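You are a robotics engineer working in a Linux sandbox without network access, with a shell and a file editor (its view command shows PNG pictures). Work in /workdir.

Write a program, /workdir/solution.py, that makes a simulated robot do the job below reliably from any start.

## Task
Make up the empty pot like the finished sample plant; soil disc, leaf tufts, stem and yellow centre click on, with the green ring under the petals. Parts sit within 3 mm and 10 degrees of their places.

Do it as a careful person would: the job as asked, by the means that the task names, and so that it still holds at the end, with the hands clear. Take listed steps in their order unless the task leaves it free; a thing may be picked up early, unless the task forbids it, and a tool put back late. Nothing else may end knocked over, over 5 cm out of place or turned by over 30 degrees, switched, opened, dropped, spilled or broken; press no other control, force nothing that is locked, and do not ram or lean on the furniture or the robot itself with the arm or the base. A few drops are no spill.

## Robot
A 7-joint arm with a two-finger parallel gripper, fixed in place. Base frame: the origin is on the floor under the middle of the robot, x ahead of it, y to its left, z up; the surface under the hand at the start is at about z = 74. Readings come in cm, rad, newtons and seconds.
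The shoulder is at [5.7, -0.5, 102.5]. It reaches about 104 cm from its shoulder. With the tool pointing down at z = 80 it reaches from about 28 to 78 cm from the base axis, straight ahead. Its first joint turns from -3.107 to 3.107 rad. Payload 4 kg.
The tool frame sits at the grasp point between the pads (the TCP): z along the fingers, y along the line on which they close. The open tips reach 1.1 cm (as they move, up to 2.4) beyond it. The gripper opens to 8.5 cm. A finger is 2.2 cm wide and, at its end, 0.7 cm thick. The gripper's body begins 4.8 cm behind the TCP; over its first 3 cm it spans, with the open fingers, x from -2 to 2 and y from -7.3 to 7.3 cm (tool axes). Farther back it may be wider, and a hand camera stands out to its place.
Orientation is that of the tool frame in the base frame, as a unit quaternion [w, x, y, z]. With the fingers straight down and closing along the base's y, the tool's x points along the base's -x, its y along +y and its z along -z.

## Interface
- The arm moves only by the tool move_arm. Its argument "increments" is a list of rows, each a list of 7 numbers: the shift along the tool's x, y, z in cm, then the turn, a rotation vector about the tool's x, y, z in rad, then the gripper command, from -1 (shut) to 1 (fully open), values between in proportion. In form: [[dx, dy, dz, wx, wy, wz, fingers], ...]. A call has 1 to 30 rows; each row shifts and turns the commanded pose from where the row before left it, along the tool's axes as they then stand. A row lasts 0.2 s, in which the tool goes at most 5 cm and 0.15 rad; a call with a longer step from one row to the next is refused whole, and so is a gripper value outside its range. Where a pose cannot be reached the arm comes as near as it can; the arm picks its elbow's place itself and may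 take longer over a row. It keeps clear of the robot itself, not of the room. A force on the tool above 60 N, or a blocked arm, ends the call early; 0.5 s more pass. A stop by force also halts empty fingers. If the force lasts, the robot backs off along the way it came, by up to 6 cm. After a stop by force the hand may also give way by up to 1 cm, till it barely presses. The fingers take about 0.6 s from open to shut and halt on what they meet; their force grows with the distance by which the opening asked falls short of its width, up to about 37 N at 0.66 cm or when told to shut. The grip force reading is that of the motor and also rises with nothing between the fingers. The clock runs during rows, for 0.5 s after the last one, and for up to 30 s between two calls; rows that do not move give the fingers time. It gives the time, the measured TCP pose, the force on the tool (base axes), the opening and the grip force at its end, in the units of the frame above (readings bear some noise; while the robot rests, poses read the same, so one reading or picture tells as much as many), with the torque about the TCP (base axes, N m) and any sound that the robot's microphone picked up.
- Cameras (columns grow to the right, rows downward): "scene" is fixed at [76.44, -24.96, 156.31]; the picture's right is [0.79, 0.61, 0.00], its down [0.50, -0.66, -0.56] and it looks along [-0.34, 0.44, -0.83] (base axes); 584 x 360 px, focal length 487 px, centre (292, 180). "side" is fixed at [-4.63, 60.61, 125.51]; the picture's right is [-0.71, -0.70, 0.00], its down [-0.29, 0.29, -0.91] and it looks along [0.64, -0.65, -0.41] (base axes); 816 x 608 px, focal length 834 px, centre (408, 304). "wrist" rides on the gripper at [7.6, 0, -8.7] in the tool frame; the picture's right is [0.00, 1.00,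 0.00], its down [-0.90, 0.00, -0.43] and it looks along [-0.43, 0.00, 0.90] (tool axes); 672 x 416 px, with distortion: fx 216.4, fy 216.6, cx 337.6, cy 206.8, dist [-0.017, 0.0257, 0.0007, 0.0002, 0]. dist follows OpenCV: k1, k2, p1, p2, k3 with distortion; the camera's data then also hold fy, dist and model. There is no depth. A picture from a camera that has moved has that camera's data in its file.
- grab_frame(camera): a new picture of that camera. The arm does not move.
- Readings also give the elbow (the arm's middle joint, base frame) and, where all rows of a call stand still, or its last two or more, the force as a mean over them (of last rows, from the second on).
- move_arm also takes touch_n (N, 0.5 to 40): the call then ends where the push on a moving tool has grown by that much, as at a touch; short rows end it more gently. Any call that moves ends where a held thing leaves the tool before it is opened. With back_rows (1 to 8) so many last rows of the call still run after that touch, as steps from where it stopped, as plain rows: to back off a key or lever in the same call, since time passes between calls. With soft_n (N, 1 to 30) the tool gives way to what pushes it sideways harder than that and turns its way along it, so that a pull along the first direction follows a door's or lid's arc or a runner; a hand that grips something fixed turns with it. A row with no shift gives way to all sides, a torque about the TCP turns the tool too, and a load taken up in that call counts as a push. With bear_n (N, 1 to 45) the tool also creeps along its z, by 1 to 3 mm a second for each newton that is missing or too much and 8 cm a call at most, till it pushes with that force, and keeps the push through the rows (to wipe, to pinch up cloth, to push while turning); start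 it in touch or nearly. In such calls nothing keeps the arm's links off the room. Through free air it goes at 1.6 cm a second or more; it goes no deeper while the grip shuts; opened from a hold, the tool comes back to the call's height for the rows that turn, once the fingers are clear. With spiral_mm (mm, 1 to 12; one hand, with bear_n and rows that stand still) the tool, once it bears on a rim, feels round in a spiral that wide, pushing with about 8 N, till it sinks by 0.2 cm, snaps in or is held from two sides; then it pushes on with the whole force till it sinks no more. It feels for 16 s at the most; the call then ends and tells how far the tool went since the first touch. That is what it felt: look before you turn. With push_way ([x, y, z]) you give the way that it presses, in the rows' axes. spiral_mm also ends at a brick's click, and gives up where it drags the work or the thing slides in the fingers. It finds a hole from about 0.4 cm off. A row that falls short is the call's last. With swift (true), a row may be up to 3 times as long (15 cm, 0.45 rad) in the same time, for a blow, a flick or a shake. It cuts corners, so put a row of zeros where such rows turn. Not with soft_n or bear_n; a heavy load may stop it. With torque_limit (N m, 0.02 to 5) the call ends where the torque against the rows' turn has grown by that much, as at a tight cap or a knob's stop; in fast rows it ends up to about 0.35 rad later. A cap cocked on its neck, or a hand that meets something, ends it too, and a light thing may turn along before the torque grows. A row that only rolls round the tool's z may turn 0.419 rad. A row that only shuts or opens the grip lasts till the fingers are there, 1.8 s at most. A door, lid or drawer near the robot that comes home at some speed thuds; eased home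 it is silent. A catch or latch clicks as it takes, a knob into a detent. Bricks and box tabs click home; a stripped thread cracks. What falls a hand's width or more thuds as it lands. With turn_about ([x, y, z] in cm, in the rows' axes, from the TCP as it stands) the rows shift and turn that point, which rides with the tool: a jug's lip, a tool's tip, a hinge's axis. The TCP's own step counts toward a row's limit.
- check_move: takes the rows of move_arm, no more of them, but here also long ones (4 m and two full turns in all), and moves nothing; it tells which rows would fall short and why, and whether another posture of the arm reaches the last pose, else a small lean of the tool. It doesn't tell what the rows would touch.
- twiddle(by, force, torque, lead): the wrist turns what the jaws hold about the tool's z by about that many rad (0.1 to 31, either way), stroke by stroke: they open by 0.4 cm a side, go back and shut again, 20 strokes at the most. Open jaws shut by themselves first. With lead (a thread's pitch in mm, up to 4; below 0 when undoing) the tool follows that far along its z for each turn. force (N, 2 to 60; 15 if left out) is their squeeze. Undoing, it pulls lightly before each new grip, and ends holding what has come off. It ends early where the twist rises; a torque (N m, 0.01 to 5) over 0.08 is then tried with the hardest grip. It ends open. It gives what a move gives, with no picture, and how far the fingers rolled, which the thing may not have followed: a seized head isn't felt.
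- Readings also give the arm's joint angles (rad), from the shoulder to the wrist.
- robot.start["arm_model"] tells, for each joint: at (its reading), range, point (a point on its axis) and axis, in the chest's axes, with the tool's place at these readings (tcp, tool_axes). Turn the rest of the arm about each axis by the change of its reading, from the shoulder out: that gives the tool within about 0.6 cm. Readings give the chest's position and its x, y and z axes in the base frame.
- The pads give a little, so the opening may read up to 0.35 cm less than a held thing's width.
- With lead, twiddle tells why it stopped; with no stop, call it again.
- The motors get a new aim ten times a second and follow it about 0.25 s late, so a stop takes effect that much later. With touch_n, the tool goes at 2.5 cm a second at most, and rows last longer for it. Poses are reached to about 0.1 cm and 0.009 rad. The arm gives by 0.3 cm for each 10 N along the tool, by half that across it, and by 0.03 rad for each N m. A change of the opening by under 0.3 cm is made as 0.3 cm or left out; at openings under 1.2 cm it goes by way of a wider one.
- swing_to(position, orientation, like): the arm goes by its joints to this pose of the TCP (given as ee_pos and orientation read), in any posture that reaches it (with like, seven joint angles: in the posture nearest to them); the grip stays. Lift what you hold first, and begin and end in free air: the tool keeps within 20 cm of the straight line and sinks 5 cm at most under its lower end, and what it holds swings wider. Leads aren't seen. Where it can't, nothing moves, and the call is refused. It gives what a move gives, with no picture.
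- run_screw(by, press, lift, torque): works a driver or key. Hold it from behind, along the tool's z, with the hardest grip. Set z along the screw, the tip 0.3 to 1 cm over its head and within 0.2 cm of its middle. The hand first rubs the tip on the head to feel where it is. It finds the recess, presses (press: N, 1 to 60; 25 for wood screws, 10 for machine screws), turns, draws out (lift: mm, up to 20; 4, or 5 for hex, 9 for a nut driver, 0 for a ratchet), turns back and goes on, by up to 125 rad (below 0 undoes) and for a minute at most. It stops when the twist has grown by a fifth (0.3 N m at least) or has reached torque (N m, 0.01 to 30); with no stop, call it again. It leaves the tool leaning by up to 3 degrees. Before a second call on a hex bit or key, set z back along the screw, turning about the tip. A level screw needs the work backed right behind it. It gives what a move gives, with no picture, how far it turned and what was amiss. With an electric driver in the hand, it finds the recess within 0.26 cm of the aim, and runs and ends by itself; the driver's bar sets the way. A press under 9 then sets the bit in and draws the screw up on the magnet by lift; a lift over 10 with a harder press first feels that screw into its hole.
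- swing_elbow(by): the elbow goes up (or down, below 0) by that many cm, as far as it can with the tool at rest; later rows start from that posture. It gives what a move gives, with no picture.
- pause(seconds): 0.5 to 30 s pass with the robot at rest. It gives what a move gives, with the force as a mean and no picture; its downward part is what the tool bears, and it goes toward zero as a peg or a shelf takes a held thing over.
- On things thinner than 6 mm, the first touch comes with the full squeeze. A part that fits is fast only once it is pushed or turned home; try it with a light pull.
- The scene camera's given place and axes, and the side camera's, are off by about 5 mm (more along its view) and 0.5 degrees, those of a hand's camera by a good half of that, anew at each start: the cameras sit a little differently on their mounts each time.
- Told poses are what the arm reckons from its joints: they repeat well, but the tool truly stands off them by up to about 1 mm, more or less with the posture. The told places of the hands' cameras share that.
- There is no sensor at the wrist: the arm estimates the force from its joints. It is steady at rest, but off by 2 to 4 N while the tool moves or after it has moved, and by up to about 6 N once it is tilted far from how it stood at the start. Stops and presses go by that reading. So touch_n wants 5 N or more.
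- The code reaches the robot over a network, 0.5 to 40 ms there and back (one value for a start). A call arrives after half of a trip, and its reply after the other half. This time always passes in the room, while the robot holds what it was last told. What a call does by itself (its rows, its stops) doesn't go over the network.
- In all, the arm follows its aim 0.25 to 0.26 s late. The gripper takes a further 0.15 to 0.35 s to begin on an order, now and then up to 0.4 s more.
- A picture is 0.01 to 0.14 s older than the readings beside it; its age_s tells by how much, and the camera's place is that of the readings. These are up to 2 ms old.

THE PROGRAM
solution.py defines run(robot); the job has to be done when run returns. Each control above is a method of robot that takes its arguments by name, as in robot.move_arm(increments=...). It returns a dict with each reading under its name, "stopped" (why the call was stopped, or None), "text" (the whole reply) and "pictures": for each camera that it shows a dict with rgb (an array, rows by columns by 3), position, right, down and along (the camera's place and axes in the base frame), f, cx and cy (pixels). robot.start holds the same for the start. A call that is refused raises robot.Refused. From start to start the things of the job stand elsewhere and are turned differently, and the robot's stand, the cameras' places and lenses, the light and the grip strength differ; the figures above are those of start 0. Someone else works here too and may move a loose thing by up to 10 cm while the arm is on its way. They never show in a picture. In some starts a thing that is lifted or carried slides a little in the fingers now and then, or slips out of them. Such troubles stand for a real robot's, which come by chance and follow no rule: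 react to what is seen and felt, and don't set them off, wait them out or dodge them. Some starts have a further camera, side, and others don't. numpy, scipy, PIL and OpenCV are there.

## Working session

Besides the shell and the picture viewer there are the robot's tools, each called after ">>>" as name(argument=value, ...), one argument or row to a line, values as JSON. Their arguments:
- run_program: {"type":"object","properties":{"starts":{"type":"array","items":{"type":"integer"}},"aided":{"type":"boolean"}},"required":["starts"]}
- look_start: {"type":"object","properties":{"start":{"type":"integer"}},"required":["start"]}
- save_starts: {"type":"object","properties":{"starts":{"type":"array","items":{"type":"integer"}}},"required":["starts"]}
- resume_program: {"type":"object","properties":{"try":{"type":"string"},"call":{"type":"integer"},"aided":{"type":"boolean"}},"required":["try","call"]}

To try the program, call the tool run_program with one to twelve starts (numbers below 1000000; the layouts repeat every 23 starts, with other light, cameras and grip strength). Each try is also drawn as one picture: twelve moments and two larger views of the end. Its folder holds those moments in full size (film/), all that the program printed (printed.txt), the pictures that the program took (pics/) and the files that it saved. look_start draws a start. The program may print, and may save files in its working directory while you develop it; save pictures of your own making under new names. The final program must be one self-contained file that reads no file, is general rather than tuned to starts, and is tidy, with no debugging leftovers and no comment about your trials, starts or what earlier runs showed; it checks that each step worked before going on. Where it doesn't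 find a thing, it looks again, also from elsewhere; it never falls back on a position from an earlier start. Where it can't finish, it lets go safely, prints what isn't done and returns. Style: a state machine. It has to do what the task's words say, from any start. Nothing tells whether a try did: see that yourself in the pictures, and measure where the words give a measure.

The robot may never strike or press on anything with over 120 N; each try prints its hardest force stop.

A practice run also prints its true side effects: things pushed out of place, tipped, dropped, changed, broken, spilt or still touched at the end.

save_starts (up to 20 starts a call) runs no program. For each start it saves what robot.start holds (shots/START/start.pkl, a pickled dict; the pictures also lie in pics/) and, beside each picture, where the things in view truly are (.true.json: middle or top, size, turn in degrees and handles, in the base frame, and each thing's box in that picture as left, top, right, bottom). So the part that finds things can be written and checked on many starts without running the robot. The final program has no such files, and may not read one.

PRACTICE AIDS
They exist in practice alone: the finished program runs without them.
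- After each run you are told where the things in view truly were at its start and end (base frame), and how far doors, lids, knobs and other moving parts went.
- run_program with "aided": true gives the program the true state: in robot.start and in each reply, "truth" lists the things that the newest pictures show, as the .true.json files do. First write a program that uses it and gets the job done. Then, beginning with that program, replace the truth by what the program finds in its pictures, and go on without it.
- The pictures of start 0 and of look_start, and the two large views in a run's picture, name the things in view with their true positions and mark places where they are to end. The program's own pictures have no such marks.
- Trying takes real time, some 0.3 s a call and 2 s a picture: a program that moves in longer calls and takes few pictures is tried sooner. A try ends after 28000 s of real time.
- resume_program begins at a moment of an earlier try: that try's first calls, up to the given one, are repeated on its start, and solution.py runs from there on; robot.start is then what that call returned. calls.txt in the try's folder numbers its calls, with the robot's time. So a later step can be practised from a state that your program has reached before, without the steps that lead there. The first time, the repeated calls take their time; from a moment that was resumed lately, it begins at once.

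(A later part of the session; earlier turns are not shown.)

```bash
cd /workdir && cat src/h_job.py
```

```text
# ---------------------------------------------------------------- the job

MAX_SETBACKS = 14
MAX_TRIES = 8
MAX_TAPS = 18


def likeliest_offset(misses):
    """The likeliest sideways error of the aim that these misses have not ruled out."""
    span = np.linspace(-0.5, 0.5, 41)
    offsets = box(span, span, [0])
    belief = np.exp(-np.sum(offsets ** 2, axis=1) / (2 * 0.16 ** 2))
    for miss in misses:
        belief *= 1 - 0.97 * np.exp(-(np.linalg.norm((offsets - miss)[:, :2], axis=1) / 0.11) ** 4)
    return offsets[np.argmax(cv2.GaussianBlur(belief.reshape(41, 41), (0, 0), 2))]


def reaching(position, heading, pitch=0.0):
    """A pose of the hand here with the least further pitch outwards that the arm can take."""
    outward = level(outwards(position))
    for extra in np.arange(0, 0.6, 0.05):
        tool = frame(position, turn(np.cross(outward, UP) * extra) @ hand_axes(heading, pitch))
        if strain(tool) < np.inf:
            return tool
    return None


class Job:
    """A state machine: each state does one step and returns the next state."""

    def __init__(self, robot):
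        self.robot, self.arm = robot, Arm(robot)
        self.board = self.plan = self.bare = self.pot = None
        self.loose, self.clutter = [], []
        self.seated = []       # parts in place, with their poses in the pot's frame
        self.part = None       # the loose part that is being worked on
        self.held = None       # its pose in the tool frame, while it is held
        self.place = None      # its place, in the pot's frame
        self.seat = None       # the same place in the base frame, as last measured
        self.shunned = []      # headings of the hand from which it could not be taken
        self.grasps = self.aims = self.setbacks = 0
        self.laid_flat = self.calibrated = False

    def run(self):
        state = self.find_work
        while state:
            try:
                state = state()
            except (Setback, self.robot.Refused) as trouble:
                self.setbacks += 1
                print(f'{state.__name__}: {trouble}')
                if state == self.give_up:
                    return
                state = self.recover if self.setbacks <= MAX_SETBACKS else self.give_up

    # ------------------------------------------------ what is where

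    @property
    def wanted(self):
        return ASSEMBLY[len(self.seated):]

    def plant(self):
        if self.pot is None:
            return []
        return [self.pot] + [Thing(thing.kind, self.pot.pose @ thing.pose) for thing in self.seated]

    def plant_model(self):
        return POT.model + [solid for thing in self.seated for solid in model_at(thing.kind.model, thing.pose)]

    def in_hand(self, view=None):
        tool = self.arm.tool if view is None else view.tool
        return [] if self.held is None else [Thing(self.part.kind, tool @ self.held)]

    def surroundings(self, *ignored):
        return [thing for thing in self.plant() + self.loose + self.clutter
                if thing not in ignored and not (thing is self.part and self.held is not None)]

    def posts(self, *ignored):
        return np.reshape([post for thing in self.surroundings(*ignored) for post in thing.posts()], (-1, 4))

    def body(self):
        """Points of the hand and of what it holds (tool frame)."""
        load = [] if self.held is None else Thing(self.part.kind, self.held).solids()
        return np.vstack([hand_points(self.arm.gap)] + load)

    def travel(self, goal, *ignored):
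        self.arm.follow(route(self.arm.tool, goal, self.body(), self.posts(*ignored)))

    def look(self):
        """A view in which a held part counts as part of the hand."""
        view = self.arm.look()
        view.load = view.outline([solid for thing in self.in_hand() for solid in thing.solids()], 3)
        return view

    def look_round(self, target, heading, sides=(1, -1)):
        """Close views of a point from its left (1), its right (-1) or from behind (0)."""
        ahead, left = level(heading), level(heading + np.pi / 2)
        body, posts, views = self.body(), self.posts(), []
        for side in sides:
            options = []
            for back, aside in ((3, 6), (3, 3), (0, 6), (0, 3), (-3, 6), (-3, 3), (6, 3)):
                position = target + 6 * UP - (back + 6 * (side == 0)) * ahead + side * aside * left
                position[2] += rise_needed(place(frame(position, hand_axes(heading)), body), posts, 2.0)
                tool = reaching(position, heading)
                if tool is not None:
                    tool[2, 3] += rise_needed(place(tool, body), posts, 1.5)
                    options.append((tool[2, 3] - 1.2 * aside + 0.4 * abs(back - 3) + strain(tool, 1), tool))
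            if options:
                self.travel(min(options, key=lambda option: option[0])[1])
                views.append(self.look())
        return views

    # ------------------------------------------------ states: getting to know the table

    def find_work(self):
        """Unfold the arm and turn it until the camera has the whole board in view."""
        arm = self.arm
        first = heading = outwards(arm.tool[:3, 3])
        arm.open(FULL_GAP)
        arm.shift(max(0, 108 - arm.tool[2, 3]) * UP)
        for attempt, sweep in enumerate((0.8, -0.8, 1.6, -1.6, 0, 0, 0)):
            station = frame(SHOULDER + 38 * level(heading) + 6 * UP, hand_axes(heading, 0.44))
            arm.follow([station]) if attempt else arm.unfold(station)
            self.board, size = find_board([arm.look()])
            if self.board is not None and np.all(size > 0.9 * BOARD_SIZE):
                break
            heading = first + sweep if self.board is None else outwards(self.board[:3, 3])
        if self.board is None:
            raise Setback('the board is not in sight')
        return self.survey

    def survey(self):
        """Look over the table from several stations and find all that is still needed."""
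        self.arm.open(FULL_GAP)
        views = []
        for stations in (((-20, -22), (0, -22), (0, 5), (0, 32), (-20, 32), (-20, 5)),
                         ((-28, -9), (-10, -36), (-10, -9), (8, -9), (8, 18), (-10, 18), (-10, 44), (-28, 18))):
            for x, y in stations:
                position = place(self.board, [x - 5.7, y, 102])
                tool = reaching(position, bearing(self.board[:, 0]), 0.2)
                if tool is not None and strain(tool) < np.inf:
                    self.travel(tool)
                    views.append(self.look())
            missing = self.take_stock(views)
            if not missing:
                return self.steady_pot if not self.seated else self.choose
        if self.pot is None or self.wanted[0] in missing and not any(t.kind is self.wanted[0] for t in self.loose):
            raise Setback('not found: ' + ', '.join(kind.name for kind in missing))
        return self.steady_pot if not self.seated else self.choose

    def take_stock(self, views):
        """Find everything in the survey's views; gives the kinds that are missing."""
        if not self.calibrated:
            self.arm.eye.mounting, self.calibrated = calibrate(views), True
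            board, size = find_board(views)
            if np.all(size > 0.9 * BOARD_SIZE):
                self.board = board
        self.plan = Plan(self.board, (-45, -55), (35, 60), 0.3)
        self.plan.mark_table(views)
        self.bare = self.plan.occupied(views, 'wood', TABLE_Z)
        self.clutter = find_clutter(self.plan, views)
        self.loose, self.part = [], None
        if not (self.seated and self.track_plant(views)):
            self.find_plant(views)
        missing = list(self.wanted)
        for thing in find(self.wanted, views, self.plan, self.surroundings()):
            if thing.kind in missing and not (self.pot and apart(thing.middle, self.pot.middle) < 4.5):
                missing.remove(thing.kind)
                self.loose.append(thing)
        return missing + [POT] * (self.pot is None)

    def track_plant(self, views):
        """Bring the pot's pose up to date if it is still about where it was."""
        spin = 0.05 if self.seated else 0
        others = [thing for thing in self.surroundings() if thing in self.loose + self.clutter]
        pose, score = fit(self.plant_model(), self.pot.pose, views, (0.6, 0.6, 0), 0, spin, others)
        if score > 0.72:
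            self.pot.pose = pose
        return score > 0.72

    def find_plant(self, views):
        """Find the pot afresh, with whatever it already holds."""
        if not self.seated:
            self.pot = next(iter(find([POT], views, self.plan, self.clutter)), None)
            return
        found = self.plan.occupied(views, 'drab', BOARD_Z + 6.5) | self.plan.occupied(views, 'green', BOARD_Z + 6.5)
        model, options = self.plant_model(), []
        for points in self.plan.blobs(found, POT.radius):
            centre = points.mean(axis=0)
            poses = [frame(centre + self.plan.ground(centre) * UP, turn(UP * angle))
                     for angle in np.arange(24) * np.pi / 12]
            pose = max(poses, key=lambda pose: agreement(patches_of(model, pose, views, self.clutter), pose))
            if apart(centre, self.pot.middle) < 18:
                pose = fit(model, pose, views, (1.5, 1.5, 0), 0, 0.3, self.clutter)[0]
                pose = spun_to_match(model, pose, views, self.clutter)
                options.append(fit(model, pose, views, (0.5, 0.5, 0), 0, 0.1, self.clutter, blurs=(2, 1)))
        pose, score = max(options, key=lambda option: option[1], default=(None, 0))
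        if score < 0.65:
            raise Setback('the pot is not in sight')
        self.pot.pose = pose

    def steady_pot(self):
        """See that the pot stands flat; one that hangs over the board's edge is slid clear."""
        home = self.pot.middle
        for _ in range(4):
            views = self.look_round(self.pot.point(POT.height + 2), outwards(self.pot.middle), (1, 0, -1))
            found = find([POT], views, self.plan, self.surroundings(self.pot), self.pot.middle)
            if not found:
                raise Setback('the pot is not where it was')
            self.pot = found[0]
            foot = self.pot.pose[:3, 3]
            inside = self.plan.inside(foot)
            inward = unit([self.plan.inside(foot + step) - inside for step in np.diag([0.1, 0.1, 0])])
            if lean(self.pot.pose) > 0.04 and -4.8 < inside < 1:
                slide = -inward * (4.7 + inside)
            elif lean(self.pot.pose) > 0.06:
                slide = unit(self.pot.pose[:3, 2] * [1, 1, 0]) * 1.5
            elif -1 < inside < 3:
                slide = inward * (4 - inside)
            else:
                break
            allowed = 4.4 - apart(self.pot.middle, home) + 3.75 * lean(self.pot.pose)
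            if allowed < 0.4:
                break
            self.slide_pot(unit(slide), min(np.linalg.norm(slide), allowed))
        return self.choose

    def slide_pot(self, way, distance):
        """Push the pot along with the shut fingers, low on its wall so that it does not tip."""
        self.arm.open(0)
        body, posts = self.body(), self.posts(self.pot)
        wall = self.pot.point(2.0) - 4.35 * way
        wall[2] = BOARD_Z + 1.3
        options = []
        for heading in bearing(way) + np.arange(8) * np.pi / 4:
            for slant in (0.35, 0.5):
                axes = turn(np.cross(way, UP) * slant) @ hand_axes(heading)
                points = body @ axes.T
                low = points[:, 2] < points[:, 2].min() + 1.5
                tool = frame(wall - way * np.max(points[low] @ way) - UP * points[:, 2].min(), axes)
                start, end = shifted(tool, -2.5 * way), shifted(tool, distance * way)
                room = min(clearance(place(pose, body), posts) for pose in (start, tool, end))
                upper = place(tool, body)[points[:, 2] > points[:, 2].min() + 4]
                if room > 0.5 and clearance(upper, self.pot.posts()) > 0.2:
                    options.append((strain(start) + strain(end) + slant - room / 2, start))
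        cost, start = min(options, key=lambda option: option[0], default=(np.inf, None))
        if cost < np.inf:
            self.travel(shifted(start, 3 * UP))
            if not self.arm.feel(-3 * UP, 8, 0.5):
                self.arm.feel((2.5 + distance) * way, 12, 0.4)
                self.arm.shift(-2.5 * way)
                self.pot.pose = shifted(self.pot.pose, distance * way)
            self.arm.shift(10 * UP)

    # ------------------------------------------------ states: taking a part

    def choose(self):
        """Pick the next part in the order of assembly."""
        if not self.wanted:
            return self.finish
        candidates = [thing for thing in self.loose if thing.kind is self.wanted[0]]
        if not candidates:
            return self.survey
        self.part = min(candidates, key=lambda thing: apart(thing.middle, self.pot.middle))
        return self.inspect

    def inspect(self):
        """Measure the part from close by; it may no longer be where the survey saw it."""
        part = self.part
        self.grasps += 1
        if self.grasps > MAX_TRIES:
            return self.give_up
        tool = self.plan_grasp()
        heading = outwards(part.middle) if tool is None or lean(part.pose) > 1 else tilt_and_heading(tool)[1]
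        top = part.middle * [1, 1, 0] + UP * max(post[3] for post in part.posts())
        sides = (1, 0, -1) if part.kind in (DISC, PETALS) or lean(part.pose) > 1 else (1, -1)
        views = self.look_round(top, heading, sides)
        found = [thing for thing in find([part.kind], views, self.plan, self.surroundings(part), part.middle)
                 if all(apart(thing.middle, other.middle) > 2.5 for other in self.plant() + self.loose
                        if other is not part and other.kind.colour == part.kind.colour)]
        if not found:
            raise Setback(f'the {part.kind.name} is not where it was')
        moved = apart(found[0].middle, part.middle)
        part.pose = found[0].pose
        return self.inspect if moved > 3 else self.grasp

    def grasp_at(self, spin, pitch):
        """The tool's pose on the part, turned about its axis and pitched about the closing line."""
        kind, pose = self.part.kind, self.part.pose
        axes = pose[:3, :3] if kind is PETALS else turn(UP * bearing(pose[:, 2])) @ turn([0, lean(pose), 0])
        axes = axes @ hand_axes(spin, pitch)
        hold = self.part.point(kind.hold if lean(pose) < 1 or kind.height > 5 else kind.height / 2)
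        floor = self.part.point(kind.floor)[2] if lean(pose) < 1 else self.plan.ground(hold) + 0.15
        slant = np.arccos(np.clip(-axes[2, 2], -1, 1)) if lean(pose) > 1 else abs(pitch)
        depth = min(max(kind.depth, 0.7 * (lean(pose) > 1)), (hold[2] - floor - 0.85 * np.sin(slant)) / np.cos(slant))
        if depth < 0.15 or slant > 1.05:
            return None
< truncated lines 299-332 >
...d(tool, max(0, 0.1 - height.min()) * UP))
        return best[1]

    def grasp(self):
        """Come down on the part after a last look, close on it and lift it."""
        arm, part, kind = self.arm, self.part, self.part.kind
        tool = self.plan_grasp()
        if tool is None:
            self.shunned = []
            raise Setback(f'no free way to take the {kind.name}')
        back = part.pose[:3, 2] if lean(part.pose) < 1 else UP
        grip = seen_from(part.pose, tool)
        arm.open(kind.opening)
        top = max(post[3] for post in part.posts())
        standoff = top + 0.6 - (tool[2, 3] - finger_tip(kind.opening)) if lean(part.pose) < 1 else 3.5
        self.travel(shifted(tool, max(standoff, 2.2) * back), part)
        last = self.look()
        others = self.surroundings(part)
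        lengthwise = 0 if lean(part.pose) > 1 and kind.height > 5 else 0.3
        pose, score = fit(kind.model, part.pose, [last], (lengthwise, 0.3, 0), others=others,
                          axes=turn(UP * bearing(part.pose[:, 2])), blurs=(3, 1.5, 1))
        if score < 0.5 or apart(pose[:3, 3], part.pose[:3, 3]) > 0.6:
            arm.shift(3 * UP)
            return self.inspect
        part.pose = pose
        tool = pose @ grip
        arm.follow([shifted(tool, back * (back @ (arm.tool[:3, 3] - tool[:3, 3])))])
        arm.feel(tool[:3, 3] - arm.tool[:3, 3], 7, 0.4)
        if np.linalg.norm(arm.tool[:3, 3] - tool[:3, 3]) < 0.3:
            held = seen_from(arm.tool, part.pose)
            arm.shut()
            if abs(arm.gap - kind.width) < 0.45:
                held[1, 3] -= place(held, kind.hold * UP)[1]
                self.held, arm.holding, self.aims = held, arm.gap, 0
                arm.feel(1.5 * UP, 25, 0.5)
                arm.shift(2.5 * UP)
                crooked = kind is not DISC and lean(part.pose) > (0.1 if self.laid_flat else 0.035)
                return self.lay_flat if crooked or self.foot_hidden() else self.aim
        print(f'missed the {kind.name}')
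        self.shunned.append(tilt_and_heading(tool)[1])
        arm.open(kind.opening)
        arm.shift((standoff + 2) * back)
        return self.inspect

    def foot_hidden(self):
        """Whether a tall part is held at such a pitch that the camera looks along it."""
        return self.part.kind.height > 5 and self.held[0, 2] > 0.15

    def measure_hold(self, view):
        """Correct the held part's pose in the hand; one view cannot tell how low it hangs."""
        kind, others = self.part.kind, self.surroundings()
        view.load = None
        pose = view.tool @ self.held
        ahead = unit(np.cross(view.tool[:3, 1], pose[:3, 2]))
        axes = np.array([ahead, np.cross(pose[:3, 2], ahead), pose[:3, 2]]).T
        pivot = kind.hold * UP
        if kind.height > 5:
            pose, score = fit(kind.mark, pose, [view], (0, 0, 0), (0.1, 0.1, 0), 0, others, pivot, axes)
        elif kind is CENTRE:
            pose, score = fit(kind.model, pose, [view], (0.3, 0, 0), others=others, axes=axes)
        else:
            pose, score = fit(kind.model, pose, [view], (0.3, 0.3, 0), 0, 0.1, others, pivot, axes)
            if kind is PETALS:
                tilted, score = fit(kind.model, pose, [view], (0.3, 0.3, 0), (0.1, 0.1, 0), 0.1, others, pivot, axes)
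                pose = tilted if lean(seen_from(pose, tilted)) > 0.1 else pose
            hole_is_dark = unit(view.camera[:3, 3] - pose[:3, 3]) @ pose[:3, 2] < 0.87
            if kind.mark and hole_is_dark:
                holed, sharpness = fit(kind.mark, pose, [view], (0.2, 0.2, 0), axes=axes, blurs=(2, 1))
                pose = holed if sharpness > 0.5 else pose
        if score > 0.45:
            self.held = seen_from(view.tool, pose)

    def lay_flat(self):
        """Put the held part down on a bare piece of the table, as upright as can be."""
        arm, part, kind = self.arm, self.part, self.part.kind
        if kind.height > 5 and not self.foot_hidden():
            self.measure_hold(self.look())
        body, posts = self.body(), self.posts()
        spare = cv2.distanceTransform(self.bare, cv2.DIST_L2, 5) * self.plan.cell
        spots = self.plan.points(spare > 5.5)[::97]
        spots = [spot for spot in spots if 42 < np.hypot(*spot[:2]) < 62
                 and clearance(lathe((3.5, 0), (0, 0)) + spot + TABLE_Z * UP, posts) >= 3]
        righting = swing(self.held[:3, 2], -UP)
        shares = np.linspace(1, 0, 2 + int(np.linalg.norm(righting) / 0.08))
        best = (np.inf, None)
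        for spot in sorted(spots, key=lambda spot: apart(spot, part.middle) - 0.5 * apart(spot, self.pot.middle))[:12]:
            for heading in outwards(spot) + np.arange(-5, 6) * 0.45:
                for share in shares:
                    tool = frame(axes=hand_axes(heading) @ turn(share * righting))
                    tool[:3, 3] = spot - place(tool @ self.held, kind.height / 2 * UP) * [1, 1, 0]
                    tool[2, 3] += TABLE_Z - place(tool, body)[:, 2].min()
                    cost = strain(tool) + strain(shifted(tool, 10 * UP)) + 6 * lean(tool @ self.held)
                    cost += 0.03 * apart(spot, part.middle)
                    if cost < best[0]:
                        points = place(tool, body)
                        if (np.min((points[:, 2] - self.plan.ground(points))[body[:, 2] < -3]) > 2
                                and clearance(points, posts) > 1.5):
                            best = (cost, tool)
        if best[1] is None:
            raise Setback('no room to put the part down')
        self.travel(shifted(best[1], 2.5 * UP))
        arm.feel(-2.8 * UP, 5)
        arm.shift(0.15 * UP)
        pose = arm.tool @ self.held
        if lean(pose) < 1:
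            pose = frame(place(pose, kind.height / 2 * UP) * [1, 1, 0] + TABLE_Z * UP, turn(UP * bearing(pose[:, 0])))
        part.pose, self.held, self.laid_flat, self.shunned = pose, None, True, []
        arm.open(kind.opening)
        arm.shift(UP * (3 + kind.height - kind.hold))
        return self.inspect

    # ------------------------------------------------ states: fitting a part

    def plan_fitting(self):
        """Choose the part's place and the side from which the hand brings it there."""
        kind, options = self.part.kind, []
        taken = [thing.pose[:3, 3] for thing in self.seated if thing.kind is TUFT]
        offsets = [peg for peg in PEGS if all(apart(peg, other) > 1 for other in taken)] if kind is TUFT else [0 * UP]
        for offset in offsets:
            for spin in np.arange(120) * np.pi / 60:
                pose = frame(offset + kind.seat * UP, turn(UP * spin))
                tool = self.pot.pose @ pose @ np.linalg.inv(self.held)
                side = bearing(np.cross(UP, seen_from(self.pot.pose, tool)[:3, 1]))
                cost = strain(tool) + strain(shifted(tool, 8 * UP), 0.5)
                if kind is DISC:
                    cost += 5 * abs(np.sin(2 * (bearing((self.pot.pose @ pose)[:, 0]) - outwards(self.pot.middle))))
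                elif kind is TUFT:
                    cost += 10 * abs(wrap(side - bearing(offset)))
                elif kind is STEM:
                    cost += 3 * abs(np.sin(2 * side))
                options.append((cost, pose))
        cost, self.place = min(options, key=lambda option: option[0])
        return cost < np.inf

    def tool_over_seat(self, height, offset=(0, 0, 0)):
        return shifted(self.seat @ frame(height * UP) @ np.linalg.inv(self.held), offset)

    def aim(self):
        """Carry the part to the pot and measure its place and its pose in the hand."""
        arm, kind = self.arm, self.part.kind
        self.aims += 1
        if self.aims > 3 or not self.plan_fitting():
            return self.lay_flat
        self.seat = self.pot.pose @ self.place
        ahead = unit(np.cross(UP, self.tool_over_seat(0)[:3, 1]))
        left = np.cross(UP, ahead)
        offsets = {DISC: [7 * UP - 7 * ahead], TUFT: [4 * UP]}.get(
            kind, [(6.5 if kind is STEM else 2) * UP + 6 * side * left for side in (1, -1)])
        views = []
        for offset in offsets:
            tool = within_reach(self.tool_over_seat(kind.entry, offset))
            arm.follow([tool]) if views else self.travel(tool)
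            views.append(self.look())
        if not (self.track_plant(views) and self.measure_seat(views)):
            self.find_plant(self.look_round(self.pot.point(kind.seat + kind.height), outwards(self.pot.middle), (1, 0, -1)))
            return self.aim
        self.measure_hold(views[-1])
        return self.insert

    def measure_seat(self, views):
        """Sharpen the place on the peg or the pin that takes the part; tells whether that was seen."""
        kind = self.part.kind
        tufts = [thing for thing in self.plant() if thing.kind is TUFT]
        self.seat = self.pot.pose @ self.place
        if kind is TUFT:
            pose, score = fit(PEG_MODEL, self.seat, views, (0.2, 0.2, 0), others=tufts, blurs=(2, 1))
            if score > 0.35:
                self.seat = pose
            return score > 0.15
        if kind.seat > STEM.seat:
            stem, below = self.plant()[ASSEMBLY.index(STEM) + 1], self.plant()[-1]
            start = frame(stem.pose[:3, 3], below.pose[:3, :3])
            model = STEM.model[1:]
            if below.kind is not STEM:
                model = STEM.model[1:3] + model_at(below.kind.model, seen_from(start, below.pose))
                model += painted('green', lathe((0.27, below.kind.seat - STEM.seat + 0.9), (0.27, 12.48)))
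            pose, score = fit(model, start, views, (0.4, 0.4, 0), 0, 0.3 * bool(below.kind.period), tufts,
                              blurs=(3, 1.5, 1))
            if score > 0.5:
                self.seat = shifted(self.seat, pose[:3, 3] - start[:3, 3])
        return True

    def offset_from_seat(self, tool=None):
        return ((self.arm.tool if tool is None else tool) @ self.held - self.seat)[:3, 3]

    def short_of_entry(self):
        """How far the held part is above the height at which it first meets what takes it."""
        return self.offset_from_seat()[2] - self.part.kind.entry

    def lower(self, offset):
        """Bring the part exactly over this spot of its place and lower it until it touches."""
        arm, kind = self.arm, self.part.kind
        if self.short_of_entry() < 0.4:
            arm.shift((0.8 - self.short_of_entry()) * UP)
        goal = self.tool_over_seat(kind.entry + 0.7, offset)
        arm.follow([goal])
        for _ in range(2):
            error = self.offset_from_seat(goal) - self.offset_from_seat()
            if np.max(np.abs(error) / [0.055, 0.055, 0.3]) > 1:
                arm.shift(error)
        arm.tare()
        arm.feel(-(kind.entry + 1.4) * UP)

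    def hang_lower(self, drop):
        """Take the part to be this much lower in the hand, at the same spot in the picture."""
        sight = self.held[:3, 3] - CAMERA_AT
        self.held = shifted(self.held, sight * drop / max(-sight @ self.held[:3, 2], 5))

    def rub_in(self):
        """Get the disc into the pot; if it lands on the rim, it feels round."""
        self.lower(0 * UP)
        if self.short_of_entry() > -0.6:
            self.arm.bear(8, spiral_mm=5)
        return self.short_of_entry() < -0.6

    def tap_in(self):
        """Get the part onto its peg or pin by light taps, since rubbing would rock it or the plant."""
        misses = []
        for _ in range(MAX_TAPS):
            self.lower(likeliest_offset([self.offset_from_seat(tool) for tool in misses]))
            if self.short_of_entry() < -0.3:
                return True
            if not misses and self.part.kind is not CENTRE or self.short_of_entry() > 0.35:
                self.hang_lower(np.clip(self.short_of_entry() - 0.05, -0.15, 1))
            misses.append(self.arm.tool)
        return False

    def insert(self):
        """Lower the part until it has found its way in, and see that it goes home."""
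        arm, kind = self.arm, self.part.kind
        arm.follow([self.tool_over_seat(kind.entry + max(self.short_of_entry(), 1))])
        arm.snapped = False
        entered = (self.rub_in() if kind is DISC else self.tap_in()) and self.offset_from_seat()[2] > -0.55
        if entered and kind.clicks:
            arm.press_home(arm.tool[2, 3] - self.offset_from_seat()[2] - 0.6)
            if arm.snapped or arm.tug():
                return self.release
        elif entered:
            if self.offset_from_seat()[2] > 0.35:
                arm.bear(7)
                arm.ease()
            if self.short_of_entry() < -0.7:
                return self.release
        arm.ease()
        arm.shift((1.5 - self.short_of_entry()) * UP)
        print(f'the {kind.name} did not go in')
        return self.lay_flat if entered else self.aim

    def release(self):
        """Let go of the fitted part, draw back and see that it stays."""
        arm, part, kind = self.arm, self.part, self.part.kind
        up = self.seat[:3, 2]
        pose = seen_from(self.pot.pose, arm.tool @ self.held)
        self.held = None
        arm.open(kind.width + 0.9)
        arm.shift(up * (kind.height - kind.hold + kind.depth + 2.5))
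        self.loose.remove(part)
        self.seated.append(Thing(kind, frame(self.place[:3, 3], turn(UP * bearing(pose[:, 0])))))
        if kind is DISC:
            self.pot.pose = self.pot.pose @ frame(axes=self.seated[0].pose[:3, :3])
            self.seated[0].pose = frame(self.place[:3, 3])
        view = self.look()
        self.track_plant([view])
        pose = self.plant()[-1].pose
        others = [thing for thing in self.plant()[1:-1] if thing.kind is TUFT]
        if kind is not DISC and fit(kind.model, pose, [view], (0.2, 0.2, 0), 0, 0.2 * bool(kind.period), others)[1] < 0.4:
            self.seated.pop()
            raise Setback(f'the {kind.name} did not stay in its place')
        print(f'{kind.name} fitted')
        self.part, self.shunned, self.grasps, self.laid_flat = None, [], 0, False
        return self.choose

    # ------------------------------------------------ states: ending and recovering

    def recover(self):
        """Get clear of everything and start again from what can be seen."""
        if self.arm.holding is None:
            self.held = None
        self.arm.shift(np.clip(104 - self.arm.tool[2, 3], 0, 5) * UP)
        if self.held is not None:
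            return self.lay_flat
        return self.survey if self.board is not None else self.find_work

    def park(self):
        heading = outwards(self.arm.tool[:3, 3])
        self.travel(frame(SHOULDER + 32 * level(heading) + 6 * UP, hand_axes(heading, 0.3)))

    def finish(self):
        self.park()
        print('the plant is made up')

    def give_up(self):
        print('not done: ' + ', '.join(kind.name for kind in self.wanted))
        if self.arm.holding is not None:
            self.lay_flat()
        self.park()


def run(robot):
    Job(robot).run()
```

```bash
cd /workdir && sed -n 296,336p src/h_job.py; cat src/g_arm.py
```

```text
        depth = min(max(kind.depth, 0.7 * (lean(pose) > 1)), (hold[2] - floor - 0.85 * np.sin(slant)) / np.cos(slant))
        if depth < 0.15 or slant > 1.05:
            return None
        return frame(hold - axes[:, 2] * (finger_tip(kind.width) - depth), axes)

    def plan_grasp(self):
        """The best free way to take the part: as straight along its axis as reach and room allow."""
        kind, tilted = self.part.kind, lean(self.part.pose)
        spins = np.arange(6) * np.pi / 3 if kind is PETALS else np.arange(24) * np.pi / 12
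        pitches = np.arange(-0.5, 0.51, 0.1)
        if tilted > 1:
            pitches = np.arange(-2.6, 2.61, 0.1)
        posts, options = self.posts(self.part), []
        for spin in spins:
            for pitch in pitches:
                tool = self.grasp_at(spin, pitch)
                if tool is None or abs(tool[2, 1]) > (0.05 if tilted > 1 else 0.35):
                    continue
                shun = sum(abs(np.sin(tilt_and_heading(tool)[1] - heading)) < 0.5 for heading in self.shunned)
                cost = (strain(tool) + strain(shifted(tool, 10 * UP), 0.5) + 3 * shun + 3 * abs(tool[2, 1])
                        + (4 if pitch > 0 or tilted > 1 else 6) * abs(pitch))
                if cost < np.inf:
                    options.append((cost, tool))
        opened = hand_points(kind.opening)
        body = np.vstack([opened, hand_points(kind.width)])
        best = (np.inf, None)
        for cost, tool in sorted(options, key=lambda option: option[0]):
            if cost > best[0]:
                break
            points = place(tool, body)
            room = clearance(points, posts)
            height = points[:, 2] - self.plan.ground(points)
            behind = height[body[:, 2] < -3].min()
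            cost += 3 * max(0, 1.3 - room) + 8 * max(0, 0.15 - height.min()) + max(0, 2.5 - behind)
            cost += 20 * max(0, 0.25 - room)
            if room > -0.3 and behind > 1.2 and height.min() > -0.25 and cost < best[0]:
                best = (cost, shifted(tool, max(0, 0.1 - height.min()) * UP))
        return best[1]

    def grasp(self):
        """Come down on the part after a last look, close on it and lift it."""

# ---------------------------------------------------------------- the arm

SHOULDER = np.array([6.0, 0.0, 102.5])
UPPER_ARM, FOREARM, WRIST_TO_TCP = 42.0, 31.4, 31.0
POINTING_DOWN = np.diag([1.0, -1.0, -1.0])
CAMERA_AT = np.array([7.6, 0.0, -8.7])
GIVE = 0.065  # how far the arm's aim lies beyond the tool for each newton that it pushes with


class Setback(Exception):
    """Something went otherwise than planned, and the work has to be looked at afresh."""


def hand_axes(heading, pitch=0.0):
    """The hand pointing down with its camera on this side; pitch swings the tips that way."""
    return turn(UP * heading) @ POINTING_DOWN @ turn([0, pitch, 0])


def tilt_and_heading(tool):
    tilt = swing(-UP, tool[:3, 2])
    return tilt, bearing(turn(-tilt) @ tool[:3, 0])


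def wrist_of(tool):
    return place(tool, -WRIST_TO_TCP * UP) - SHOULDER


def outwards(point):
    return bearing(point[:2] - SHOULDER[:2])


def strain(tool, slack=0.0):
    """How awkward a pose is for the arm with its elbow up; infinite if it cannot take it."""
    wrist = wrist_of(tool)
    span = np.linalg.norm(wrist)
    if not 27 - slack < span < 71.3 + slack:
        return np.inf
    slope = (np.arcsin(wrist[2] / span)
             - np.arccos((span ** 2 + FOREARM ** 2 - UPPER_ARM ** 2) / (2 * span * FOREARM)))
    forearm = np.cos(slope) * level(bearing(wrist)) + np.sin(slope) * UP
    bend = swing(tool[:3, 2], forearm)
    roll = np.arccos(np.clip(unit(bend) @ tool[:3, 1], -1, 1))
    if np.linalg.norm(bend) > 1.93 + slack / 20 or roll > 2.65 + slack / 10:
        return np.inf
    return 0.1 * roll ** 2 + max(0, span - 69) / 4 + 3 * max(0, 0.35 - np.linalg.norm(bend))


def interpolate(start, goal, step=3.0):
    """Poses from start to goal that turn the hand the way its last joint has room to."""
    (tilt0, heading0), (tilt1, heading1) = tilt_and_heading(start), tilt_and_heading(goal)
    side0, side1 = bearing(wrist_of(start)), bearing(wrist_of(goal))
    sweep = wrap(heading1 - side1) - wrap(heading0 - side0) + wrap(side1 - side0)
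    shift = goal[:3, 3] - start[:3, 3]
    count = 1 + int(max(np.linalg.norm(shift) / step, (abs(sweep) + np.linalg.norm(tilt1 - tilt0)) / 0.13))
    return [frame(start[:3, 3] + shift * s, turn(tilt0 + (tilt1 - tilt0) * s) @ hand_axes(heading0 + sweep * s))
            for s in np.linspace(0, 1, count + 1)]


class Arm:
    """The robot's controls in terms of poses, and its latest readings."""

    def __init__(self, robot):
        self.robot, self.eye = robot, Eye()
        self.command, self.holding, self.snapped = 1.0, None, False
        self.idle = np.zeros(3)
        self.read(robot.start)

    def read(self, reply):
        w, x, y, z = reply['orientation']
        self.tool = frame(reply['ee_pos'], Rotation.from_quat([x, y, z, w]).as_matrix())
        self.gap, self.force = reply['finger_gap'], np.array(reply['force'], float)
        lines = (reply.get('text') or '').splitlines()
        self.snapped |= any(line.startswith('heard') and 'snap' in line for line in lines)
        if self.holding is not None and self.gap < self.holding - 0.6:
            self.holding = None
            raise Setback('the part slipped out of the fingers')

    def send(self, steps, **options):
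        """Run steps (shift and turn along the tool's axes); tells whether a touch ended them."""
        rows = [[float(value) for value in (*step, self.command)] for step in steps]
        for first in range(0, len(rows), 30):
            reply = self.robot.move_arm(increments=rows[first:first + 30], **options)
            self.read(reply)
            if reply['stopped'] and not options:
                raise Setback(f'the arm was stopped: {reply["stopped"]}')
            if reply['stopped']:
                return True
        return False

    def follow(self, waypoints):
        poses = [self.tool]
        for waypoint in waypoints:
            poses += interpolate(poses[-1], waypoint, 3.5)[1:]
        steps = [seen_from(a, b) for a, b in zip(poses, poses[1:])]
        self.send([(*step[:3, 3], *turn_vector(step[:3, :3])) for step in steps])
        if np.linalg.norm(self.tool[:3, 3] - poses[-1][:3, 3]) > 1.0:
            raise Setback('the arm fell short of its goal')

    def shift(self, vector, step=3.0, **options):
        count = 1 + int(np.linalg.norm(vector) / step)
        return self.send([(*(self.tool[:3, :3].T @ vector / count), 0, 0, 0)] * count, **options)

    def feel(self, vector, force=5.0, step=0.2):
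        """Shift slowly until something is touched; tells whether it was."""
        return self.shift(vector, step, touch_n=force)

    def tare(self):
        """Take the present reading as that of a tool that touches nothing."""
        self.idle = self.force

    @property
    def load(self):
        return self.force - self.idle

    def bear(self, force, **options):
        way = [float(value) for value in self.tool[:3, :3].T @ -UP]
        self.send([(0,) * 6] * 4, bear_n=force, push_way=way, **options)

    def ease(self):
        """Take back a downward push."""
        if self.load[2] > 4:
            self.shift(GIVE * self.load[2] * UP)

    def press_home(self, lowest):
        """Push harder and harder until something snaps or the tool has sunk to this height.

        The arm drifts sideways under load, which would lever the disc out of the pot, so
        that drift is steered out after each step.
        """
        steered = np.zeros(3)
        for force in range(8, 30, 2):
            for _ in range(3):
                side = self.load * [1, 1, 0]
                if np.linalg.norm(side) > 1.4 and not self.snapped:
                    step = unit(side) * min(0.06 * np.linalg.norm(side), 0.2)
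                    self.shift(step)
                    steered += step
            if self.snapped or self.tool[2, 3] < lowest or np.linalg.norm(steered) > 0.8:
                break
            self.bear(force)
        self.shift(GIVE * (self.load[2] - 1.5) * UP - steered)

    def tug(self):
        """Tell whether the held part stays where it is under a light pull."""
        height = self.tool[2, 3]
        for _ in range(8):
            if self.load[2] < -4 or self.tool[2, 3] > height + 0.4:
                break
            self.shift(max(GIVE * (self.load[2] + 3), 0.12) * UP)
        fast = self.load[2] < -4
        self.shift(GIVE * min(self.load[2] + 1, 0) * UP)
        return fast

    def open(self, gap):
        self.holding = None
        command = float(np.clip(2 * gap / FULL_GAP - 1, -1, 1))
        if command != self.command:
            self.command = command
            self.send([(0,) * 6])

    def shut(self):
        self.command = -1.0
        self.send([(0,) * 6])
        self.send([(0,) * 6])

    def unfold(self, goal):
        """Go to this pose and take the posture with the elbow up; by rows if the joints find no way."""
        side = bearing(wrist_of(goal))
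        x, y, z, w = Rotation.from_matrix(goal[:3, :3]).as_quat()
        like = [float(angle) for angle in (side, 0.3, 0, 1.4, 0, 1.0, wrap(tilt_and_heading(goal)[1] - side))]
        for _ in range(2):
            try:
                return self.read(self.robot.swing_to(position=goal[:3, 3].tolist(), orientation=[w, x, y, z], like=like))
            except self.robot.Refused:
                self.follow([goal])

    def look(self):
        picture = self.robot.grab_frame(camera='wrist')['pictures']['wrist']
        if self.eye.balance is None:
            self.eye.balance = white_balance(picture['rgb'])
        return View(picture, self.tool, self.gap, self.eye)


def route(start, goal, body, posts):
    """Waypoints that lift a body of points (tool frame) over the posts on its way."""
    poses = interpolate(start, goal, 2.0)
    for _ in range(2):
        heights = []
        for pose in poses:
            points = place(pose, body)
            from_ends = min(apart(pose[:3, 3], end[:3, 3]) for end in (start, goal))
            floor = BOARD_Z + min(9.5, 1.5 + from_ends)
            heights.append(pose[2, 3] + max(rise_needed(points, posts, 1.8), floor - points[:, 2].min()))
        heights = maximum_filter1d(heights, 3)
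        heights = np.minimum(np.maximum.accumulate(heights), np.maximum.accumulate(heights[::-1])[::-1])
        poses = [within_reach(shifted(pose, (z - pose[2, 3]) * UP)) for pose, z in zip(poses, heights)]
    return poses[:1] + poses + poses[-1:] + [goal]


def within_reach(tool):
    """The pose, drawn in towards the shoulder if the arm cannot stretch so far."""
    wrist = wrist_of(tool)
    excess = np.hypot(*wrist[:2]) - np.sqrt(max(72.3 ** 2 - wrist[2] ** 2, 0))
    return shifted(tool, -max(excess, 0) * level(bearing(wrist)))
```

```bash
cd /workdir && cat src/a_head.py src/b_hand.py src/d_parts.py src/dev_tail.py
```

```text
"""Make up the empty pot like the sample plant.

Everything is measured with the wrist camera: it is calibrated on the finger pads, and
simple solid models of the parts are fitted to colour maps of its pictures.
Lengths are in cm, angles in rad, and poses are 4 x 4 matrices in the base frame.
A part's frame has its origin in the middle of its underside and z along its axis.
"""
from dataclasses import dataclass, field

import cv2
import numpy as np
from scipy.ndimage import map_coordinates, maximum_filter1d
from scipy.optimize import least_squares
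from scipy.spatial.transform import Rotation

TABLE_Z = 74.0
BOARD_Z = 74.9
BOARD_SIZE = np.array([32.0, 84.0])
UP = np.array([0.0, 0.0, 1.0])


# ---------------------------------------------------------------- geometry

def turn(vector):
    return cv2.Rodrigues(np.asarray(vector, float))[0]


def turn_vector(matrix):
    return Rotation.from_matrix(matrix).as_rotvec()


def frame(position=(0, 0, 0), axes=np.eye(3)):
    pose = np.eye(4)
    pose[:3, :3], pose[:3, 3] = axes, position
    return pose


def place(pose, points):
    return np.asarray(points, float) @ pose[:3, :3].T + pose[:3, 3]


def shifted(pose, shift):
    return frame(shift) @ pose


def seen_from(reference, pose):
    return np.linalg.inv(reference) @ pose


def unit(vector):
    return np.asarray(vector, float) / max(np.linalg.norm(vector), 1e-9)


def wrap(angle):
    return (angle + np.pi) % (2 * np.pi) - np.pi


def level(angle):
    """The horizontal unit vector with this heading."""
    return np.array([np.cos(angle), np.sin(angle), 0.0])


def bearing(vector):
    return np.arctan2(vector[1], vector[0])


def swing(start, end):
    """The shortest rotation vector that takes one direction to another."""
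    normal = np.cross(start, end)
    return unit(normal) * np.arctan2(np.linalg.norm(normal), np.dot(start, end))


def lean(pose):
    """The angle between a part's axis and the vertical."""
    return np.arccos(np.clip(pose[2, 2], -1, 1))


def apart(first, second):
    """The horizontal distance between two points."""
    return np.hypot(first[0] - second[0], first[1] - second[1])


def lathe(*profile, at=(0, 0), sides=20):
    """Points of a convex solid of revolution, from (radius, height) pairs."""
    angles = np.arange(sides) * 2 * np.pi / sides
    return np.vstack([np.c_[at[0] + r * np.cos(angles), at[1] + r * np.sin(angles),
                            np.full(sides, z)] for r, z in profile])


def whorl(first, *outline):
    """Six leaves round the axis; each is given by (radius, half width, height) triples."""
    leaf = np.array([(r, side * w, z) for r, w, z in outline for side in (1, -1)])
    return [leaf @ turn(UP * (first + k * np.pi / 3)).T for k in range(6)]


def box(xs, ys, zs):
    return np.array([(x, y, z) for x in xs for y in ys for z in zs], float)


# ---------------------------------------------------------------- the hand's shape

FULL_GAP = 8.52


def finger_tip(gap):
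    """How far the finger tips reach beyond the TCP at this opening."""
    return 2.4 - 1.3 * (max(gap, 0) / 8.5) ** 2.4


def hand_solids(gap):
    """Convex solids that enclose the fingers, their links and the palm (tool frame)."""
    inner, tip = gap / 2, finger_tip(gap)
    reach = 6.4 + gap / 8.5
    finger = [
        np.vstack([box((-0.85, 0.85), (inner, inner + 0.7), (tip,)),
                   box((-1.1, 1.1), (inner, inner + 0.7), (tip - 0.3, tip - 3.9))]),
        np.vstack([box((-1.1, 1.1), (inner, inner + 0.8), (tip - 0.6,)),
                   box((-1.1, 1.1), (inner, inner + 1.4), (tip - 1.2, tip - 3.9))]),
        np.vstack([box((-1.5, 1.5), (inner, inner + 1.9), (tip - 3.3,)),
                   box((-2.0, 2.0), (min(inner, 0.7), inner + 2.3), (-6.0,))]),
        np.vstack([box((-1.4, 1.4), (inner + 1, inner + 2.4), (tip - 3.7,)),
                   box((-1.4, 1.4), (inner + 1, reach), (tip - 5.6 - gap / 8.5, -7.8))]),
    ]
    palm = box((-2.0, 2.0), (-3.8, 3.8), (-4.8, -9.8))
    return finger + [solid * [1, -1, 1] for solid in finger] + [palm]


def hand_points(gap):
    """Points spread over the whole hand, with its camera and wrist (tool frame)."""
    solids = hand_solids(gap) + [
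        box((6.5, 10), (-4.5, 4.5), (-8.3, -12)), box((3, 8.5), (-4.5, 4.5), (-11, -18)),
        box((-5.5, -3), (-1.6, 1.6), (-8, -12)), lathe((3.8, -9.8), (3.8, -13), sides=10),
        lathe((4.7, -13), (4.7, -22), sides=10), lathe((4.7, -22), (4.7, -31), sides=6)]
    points = np.vstack([(a[:, None] * share + a[None] * (1 - share)).reshape(-1, 3)
                        for a in solids for share in (1, 0.8, 0.5)])
    sparse = points[np.unique(np.round(points / 1.2), axis=0, return_index=True)[1]]
    return np.vstack(hand_solids(gap) + [sparse])


def distances(points, posts):
    """How far each point is beside and above each post (x, y, radius, top) that is near."""
    posts = np.reshape(posts, (-1, 4))
    low, high = points.min(axis=0), points.max(axis=0)
    reach = posts[:, 2:3] + 3
    posts = posts[np.all((posts[:, :2] > low[:2] - reach) & (posts[:, :2] < high[:2] + reach), axis=1)]
    points = points[points[:, 2] < np.max(posts[:, 3], initial=0) + 3]
    beside = np.hypot(points[:, :1] - posts[:, 0], points[:, 1:2] - posts[:, 1]) - posts[:, 2]
    return beside, points[:, 2:] - posts[:, 3]


def clearance(points, posts):
    return np.min(np.maximum(*distances(points, posts)), initial=3.0)


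def rise_needed(points, posts, margin):
    beside, above = distances(points, posts)
    return np.max((margin - above)[beside < margin], initial=0.0)


# ---------------------------------------------------------------- the parts

@dataclass(frozen=True, eq=False)
class Kind:
    name: str
    colour: str
    model: list            # painted solids, as the colour maps show them
    radius: float
    height: float
    period: float = 0.0    # angle after which it looks the same again; 0 if it is round
    hold: float = 0.0      # height of the point that the pads take
    depth: float = 0.0     # how far the finger tips reach past that point
    floor: float = 0.0     # height that the finger tips have to stay above
    width: float = 0.0     # opening when it is held
    opening: float = 0.0   # opening to come down on it with
    seat: float = 0.0      # height of its place above the pot's underside
    entry: float = 0.0     # how far above its place it first meets what takes it
    clicks: bool = False
    mark: list = None      # the foot or the hole, which shows best where it is in the hand


def painted(colour, *solids, strength=1.0):
    return [(colour, strength, solid) for solid in solids]


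PEGS = [2.9 * level(np.pi / 4 + k * np.pi / 2) for k in range(4)]
PEG_MODEL = painted('green', lathe((0.31, 0), (0.31, 0.85), sides=10))


def model_at(model, pose):
    return [(colour, strength, place(pose, solid)) for colour, strength, solid in model]


POT = Kind('pot', 'drab', radius=5.05, height=7.5, model=(
    painted(None, lathe((4.4, 0), (4.8, 5.5), sides=40))
    + painted('drab', lathe((5.0, 5.9), (5.1, 7.4), sides=40))))

DISC = Kind('soil disc', 'drab', radius=4.45, height=3.5, period=np.pi / 2, model=(
    painted('drab', lathe((4.42, 0), (4.42, 0.8), sides=40))
    + [solid for peg in PEGS for solid in model_at(PEG_MODEL, frame(peg + 0.8 * UP))]
    + painted('drab', lathe((0.8, 0.8), (0.8, 2.6))) + model_at(PEG_MODEL, frame(2.6 * UP))),
    hold=1.9, depth=0.75, floor=1.05, width=1.6, opening=3.2, seat=5.8, entry=1.7, clicks=True)

TUFT = Kind('leaf tuft', 'green', radius=1.7, height=7.7, model=(
    painted('green', lathe((1.13, 4.37), (1.45, 5.7), (0.89, 7.23)), strength=0.45)
    + painted('green', lathe((0.52, 0), (0.52, 1.95)),
              lathe((0.52, 1.95), (1.13, 4.37), (1.07, 5.75), (0.51, 7.18)))),
    mark=(painted('green', lathe((0.54, 0), (0.54, 1.95)))
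          + painted(None, lathe((0.9, 2.6), (1.9, 5.9), (0.9, 7.7)))),
    hold=5.9, depth=0.9, floor=4.0, width=3.35, opening=5.2, seat=6.6, entry=0.9, clicks=True)

STEM = Kind('stem', 'green', radius=0.6, height=12.65, model=painted(
    'green', lathe((0.57, 0), (0.57, 1.74)), lathe((0.35, 1), (0.35, 9.9)),
    lathe((0.61, 9.75), (0.61, 10.0)), lathe((0.27, 9.9), (0.27, 12.48))),
    mark=painted('green', lathe((0.57, 0), (0.57, 1.74)), lathe((0.35, 1), (0.35, 5)))
    + painted(None, lathe((0.7, 4.5), (0.7, 12.7))),
    hold=9.9, depth=1.6, floor=7.0, width=1.16, opening=2.8, seat=8.4, entry=0.9, clicks=True)

SEPALS = Kind('green ring', 'green', radius=1.0, height=1.0, period=np.pi / 3, model=painted(
    'green', *whorl(0, (0.9, 0.6, 0.22), (1.6, 0.45, 0.47), (2.0, 0.05, 0.63)), lathe((1.02, 0), (1.02, 1))),
    mark=painted('hole', lathe((0.29, 1.0))),
    hold=0.65, depth=0.42, floor=0.2, width=1.95, opening=3.6, seat=18.4, entry=2.65)

PETALS = Kind('petal ring', 'red', radius=2.9, height=1.5, period=np.pi / 3, model=painted(
    'red', *whorl(0, (0.5, 0.4, 0), (1.63, 1.38, 0.62), (2.52, 0.75, 1.16), (2.89, 0.08, 1.38)),
    *whorl(np.pi / 6, (0.4, 0.3, 0.3), (1.71, 1.01, 1.19), (2.27, 0.08, 1.55)), lathe((0.65, 0), (0.65, 0.8))),
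    mark=painted('hole', lathe((0.29, 0.8))),
    hold=1.3, depth=0.85, floor=0.25, width=5.04, opening=6.8, seat=19.4, entry=1.65)

CENTRE = Kind('yellow centre', 'yellow', radius=0.75, height=1.75, model=painted(
    'yellow', lathe((0.63, 0.09), (0.63, 1.54), (0.43, 1.83))),
    hold=1.1, depth=0.5, floor=0.55, width=1.5, opening=3.2, seat=20.33, entry=0.75, clicks=True)

ASSEMBLY = [DISC, TUFT, TUFT, TUFT, TUFT, STEM, SEPALS, PETALS, CENTRE]


@dataclass(eq=False)
class Thing:
    kind: Kind
    pose: np.ndarray
    score: float = 0.0

    def point(self, height):
        return place(self.pose, height * UP)

    @property
    def middle(self):
        return self.point(self.kind.height / 2)

    def solids(self):
        """Solids that enclose all that shows of it."""
        solids = [solid for _, _, solid in self.kind.model]
        if self.kind is TUFT:
            solids.append(lathe((1.1, 4), (1.75, 5.9), (0.9, 7.7)))
        return [place(self.pose, solid) for solid in solids]

    def confuses(self, view, pose, colours):
        """Whether it may cover a model at this pose in this view, or be taken for it."""
        camera = view.camera[:3, 3]
        in_front = apart(camera, self.middle) < apart(camera, pose[:3, 3]) + self.kind.radius
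        above = self.point(self.kind.height)[2] > pose[2, 3] + 2
        return self.kind.colour in colours or (in_front and above)

    def posts(self):
        """Upright cylinders (x, y, radius, top) that enclose it."""
        kind = self.kind
        count = 1 + int(kind.height * np.sin(lean(self.pose)) / 0.7)
        centres = [self.point(h) for h in np.linspace(kind.height, 0, count)]
        return [(x, y, kind.radius, z + kind.radius * np.sin(lean(self.pose))) for x, y, z in centres]


class Clutter:
    """Something that is not part of the job and has to be left alone."""

    def __init__(self, footprint, margin, top):
        self.footprint, self.margin, self.top = footprint[:, :2], margin, top

    def solids(self):
        corners = cv2.convexHull(np.float32(self.footprint))[:, 0]
        profile = (self.margin, TABLE_Z), (self.margin, self.top)
        return [np.vstack([lathe(*profile, at=corner, sides=8) for corner in corners])]

    def confuses(self, view, pose, colours):
        nearest = np.linalg.norm(self.footprint - view.camera[:2, 3], axis=1).min() - self.margin
        return self.top > pose[2, 3] + 4 and nearest < apart(view.camera[:3, 3], pose[:3, 3]) + 3

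    def covers(self, point):
        return np.linalg.norm(self.footprint - point[:2], axis=1).min() < self.margin

    def posts(self):
        spread = np.unique(np.round(self.footprint / 0.8), axis=0, return_index=True)[1]
        return [(x, y, self.margin, self.top) for x, y in self.footprint[spread]]

import pickle as _pk, time as _tm, traceback as _tb, builtins as _bi
np.set_printoptions(precision=2,suppress=True,linewidth=200)
_NM={'empty flower pot':POT,'soil disc':DISC,'leaf tuft':TUFT,'flower stem':STEM,'sepal ring':SEPALS,'petal ring':PETALS,'flower centre':CENTRE}
_G=dict(log=None,shots=[],truth=None,calls=0,state='',job=None,clock=0)
def _L(*a): _G['log'].write(' '.join(str(x) for x in a)+'\n'); _G['log'].flush()
def print(*a): _L('>>',*a); (_bi.print(f"[{_G['calls']}]",*a) if 'fitted' not in a[0] else None)
_STD=('clock','ee_pos','orientation','force','torque','finger_gap','gripper_force','joint angles','elbow','joints allow','chest')
class _Rob:
    def __init__(s,r): s.r=r; s.start=r.start; s.Refused=r.Refused
    def __getattr__(s,n):
        def f(**kw):
            d=getattr(s.r,n)(**kw); _G['calls']+=1
            if d.get('truth'): _G['truth']=d['truth']
            if n=='grab_frame':
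                p=dict(d['pictures']['wrist']); a=_G['job'].arm; p['rgb']=cv2.imencode('.png',p['rgb'])[1]
                j=_G['job']; p.update(p=a.tool[:3,3].copy(),R=a.tool[:3,:3].copy(),gap=a.gap,truth=d.get('truth'),tag=_G['state'],cam='wrist',held=j.held,call=_G['calls'],kind=j.part.kind.name if j.part else None)
                _G['shots'].append(p); _L(f"   #{_G['calls']} pic {len(_G['shots'])-1}")
            else:
                _G['clock']=d['clock']; x=' ; '.join(l for l in d['text'].split('\n') if not l.startswith(_STD))
                o={k:v for k,v in kw.items() if k not in('increments','push_way','position','orientation','like')}
                j=_G['job']; h=''
                if _G['state']=='insert' and j.held is not None:
                    w,a,b,c=d['orientation']; T=frame(d['ee_pos'],Rotation.from_quat([a,b,c,w]).as_matrix()); h='rel '+str(turn(-UP*bearing(T[:,0]))@((T@j.held)[:3,3]-j.seat[:3,3]))
                _L(f"   #{_G['calls']} {len(kw.get('increments',[]))}r {o or ''} {d['ee_pos']} F{d['force']} g{d['finger_gap']} q7={d['joint angles'][6]:.2f} q3={d['joint angles'][2]:.2f} {h} {x[:260]}")
            return d
        return f
def _cmp(th):
    c=[t for t in _G['truth'] or [] if _NM.get(t['name']) is th.kind]
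    s=f"{th.kind.name} {th.middle} lean {np.degrees(lean(th.pose)):.0f} h{np.degrees(bearing(th.pose[:,2])):.0f}"
    if c: t=min(c,key=lambda t:apart(t['centre'],th.middle)); s+=f" err {th.middle-t['centre']} tilt {t['tilt']}"
    return s
def _wrap(name):
    f=getattr(Job,name)
    def g(s,*a,**k):
        _G['state']=name; t=_tm.process_time(); _L(f"== {name} {s.part.kind.name if s.part else ''} t={_G['clock']} call={_G['calls']}")
        r=f(s,*a,**k)
        if name=='survey': [_L('   ',_cmp(t)) for t in [s.pot]+s.loose]
        if name=='steady_pot': _L('   ',_cmp(s.pot))
        if name=='inspect': _L('   ',_cmp(s.part))
        if name in('grasp','aim') and s.held is not None: _L('    held',s.held[:3,3],s.held[:3,2],_cmp(s.in_hand()[0]))
        if name=='aim' and s.seat is not None: _L('    seat',s.seat[:3,3],'vs pot',s.seat[:3,3]-(s.pot.pose@s.place)[:3,3],_cmp(s.pot))
        if _tm.process_time()-t>3: _L(f'    cpu {_tm.process_time()-t:.1f}')
        return r
    g.__name__=name; setattr(Job,name,g)
for _n in _STATES if '_STATES' in globals() else 'find_work survey steady_pot choose inspect grasp lay_flat aim insert release recover finish give_up'.split(): _wrap(_n)
_fit0=fit
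def fit(model,pose,views,*a,**k):
    r=_fit0(model,pose,views,*a,**k)
    if _G['state'] in('grasp','aim','release','insert','finish'): _L(f"      fit n={len(model)} v={len(views)} score {r[1]:.2f} moved {r[0][:3,3]-pose[:3,3]} rot {np.degrees(turn_vector(r[0][:3,:3]@pose[:3,:3].T))}")
    return r
def run(robot):
    _G['log']=open('log.txt','w'); j=_G['job']=Job(_Rob(robot))
    try: j.run()
    except Exception: _bi.print(_tb.format_exc()[-1500:]); _L(_tb.format_exc())
    _bi.print('clock',_G['clock'],'calls',_G['calls'],'cpu',round(_tm.process_time()))
    _pk.dump(dict(shots=_G['shots'],mounting=j.arm.eye.mounting,balance=j.arm.eye.balance),open('dev.pkl','wb'))
```

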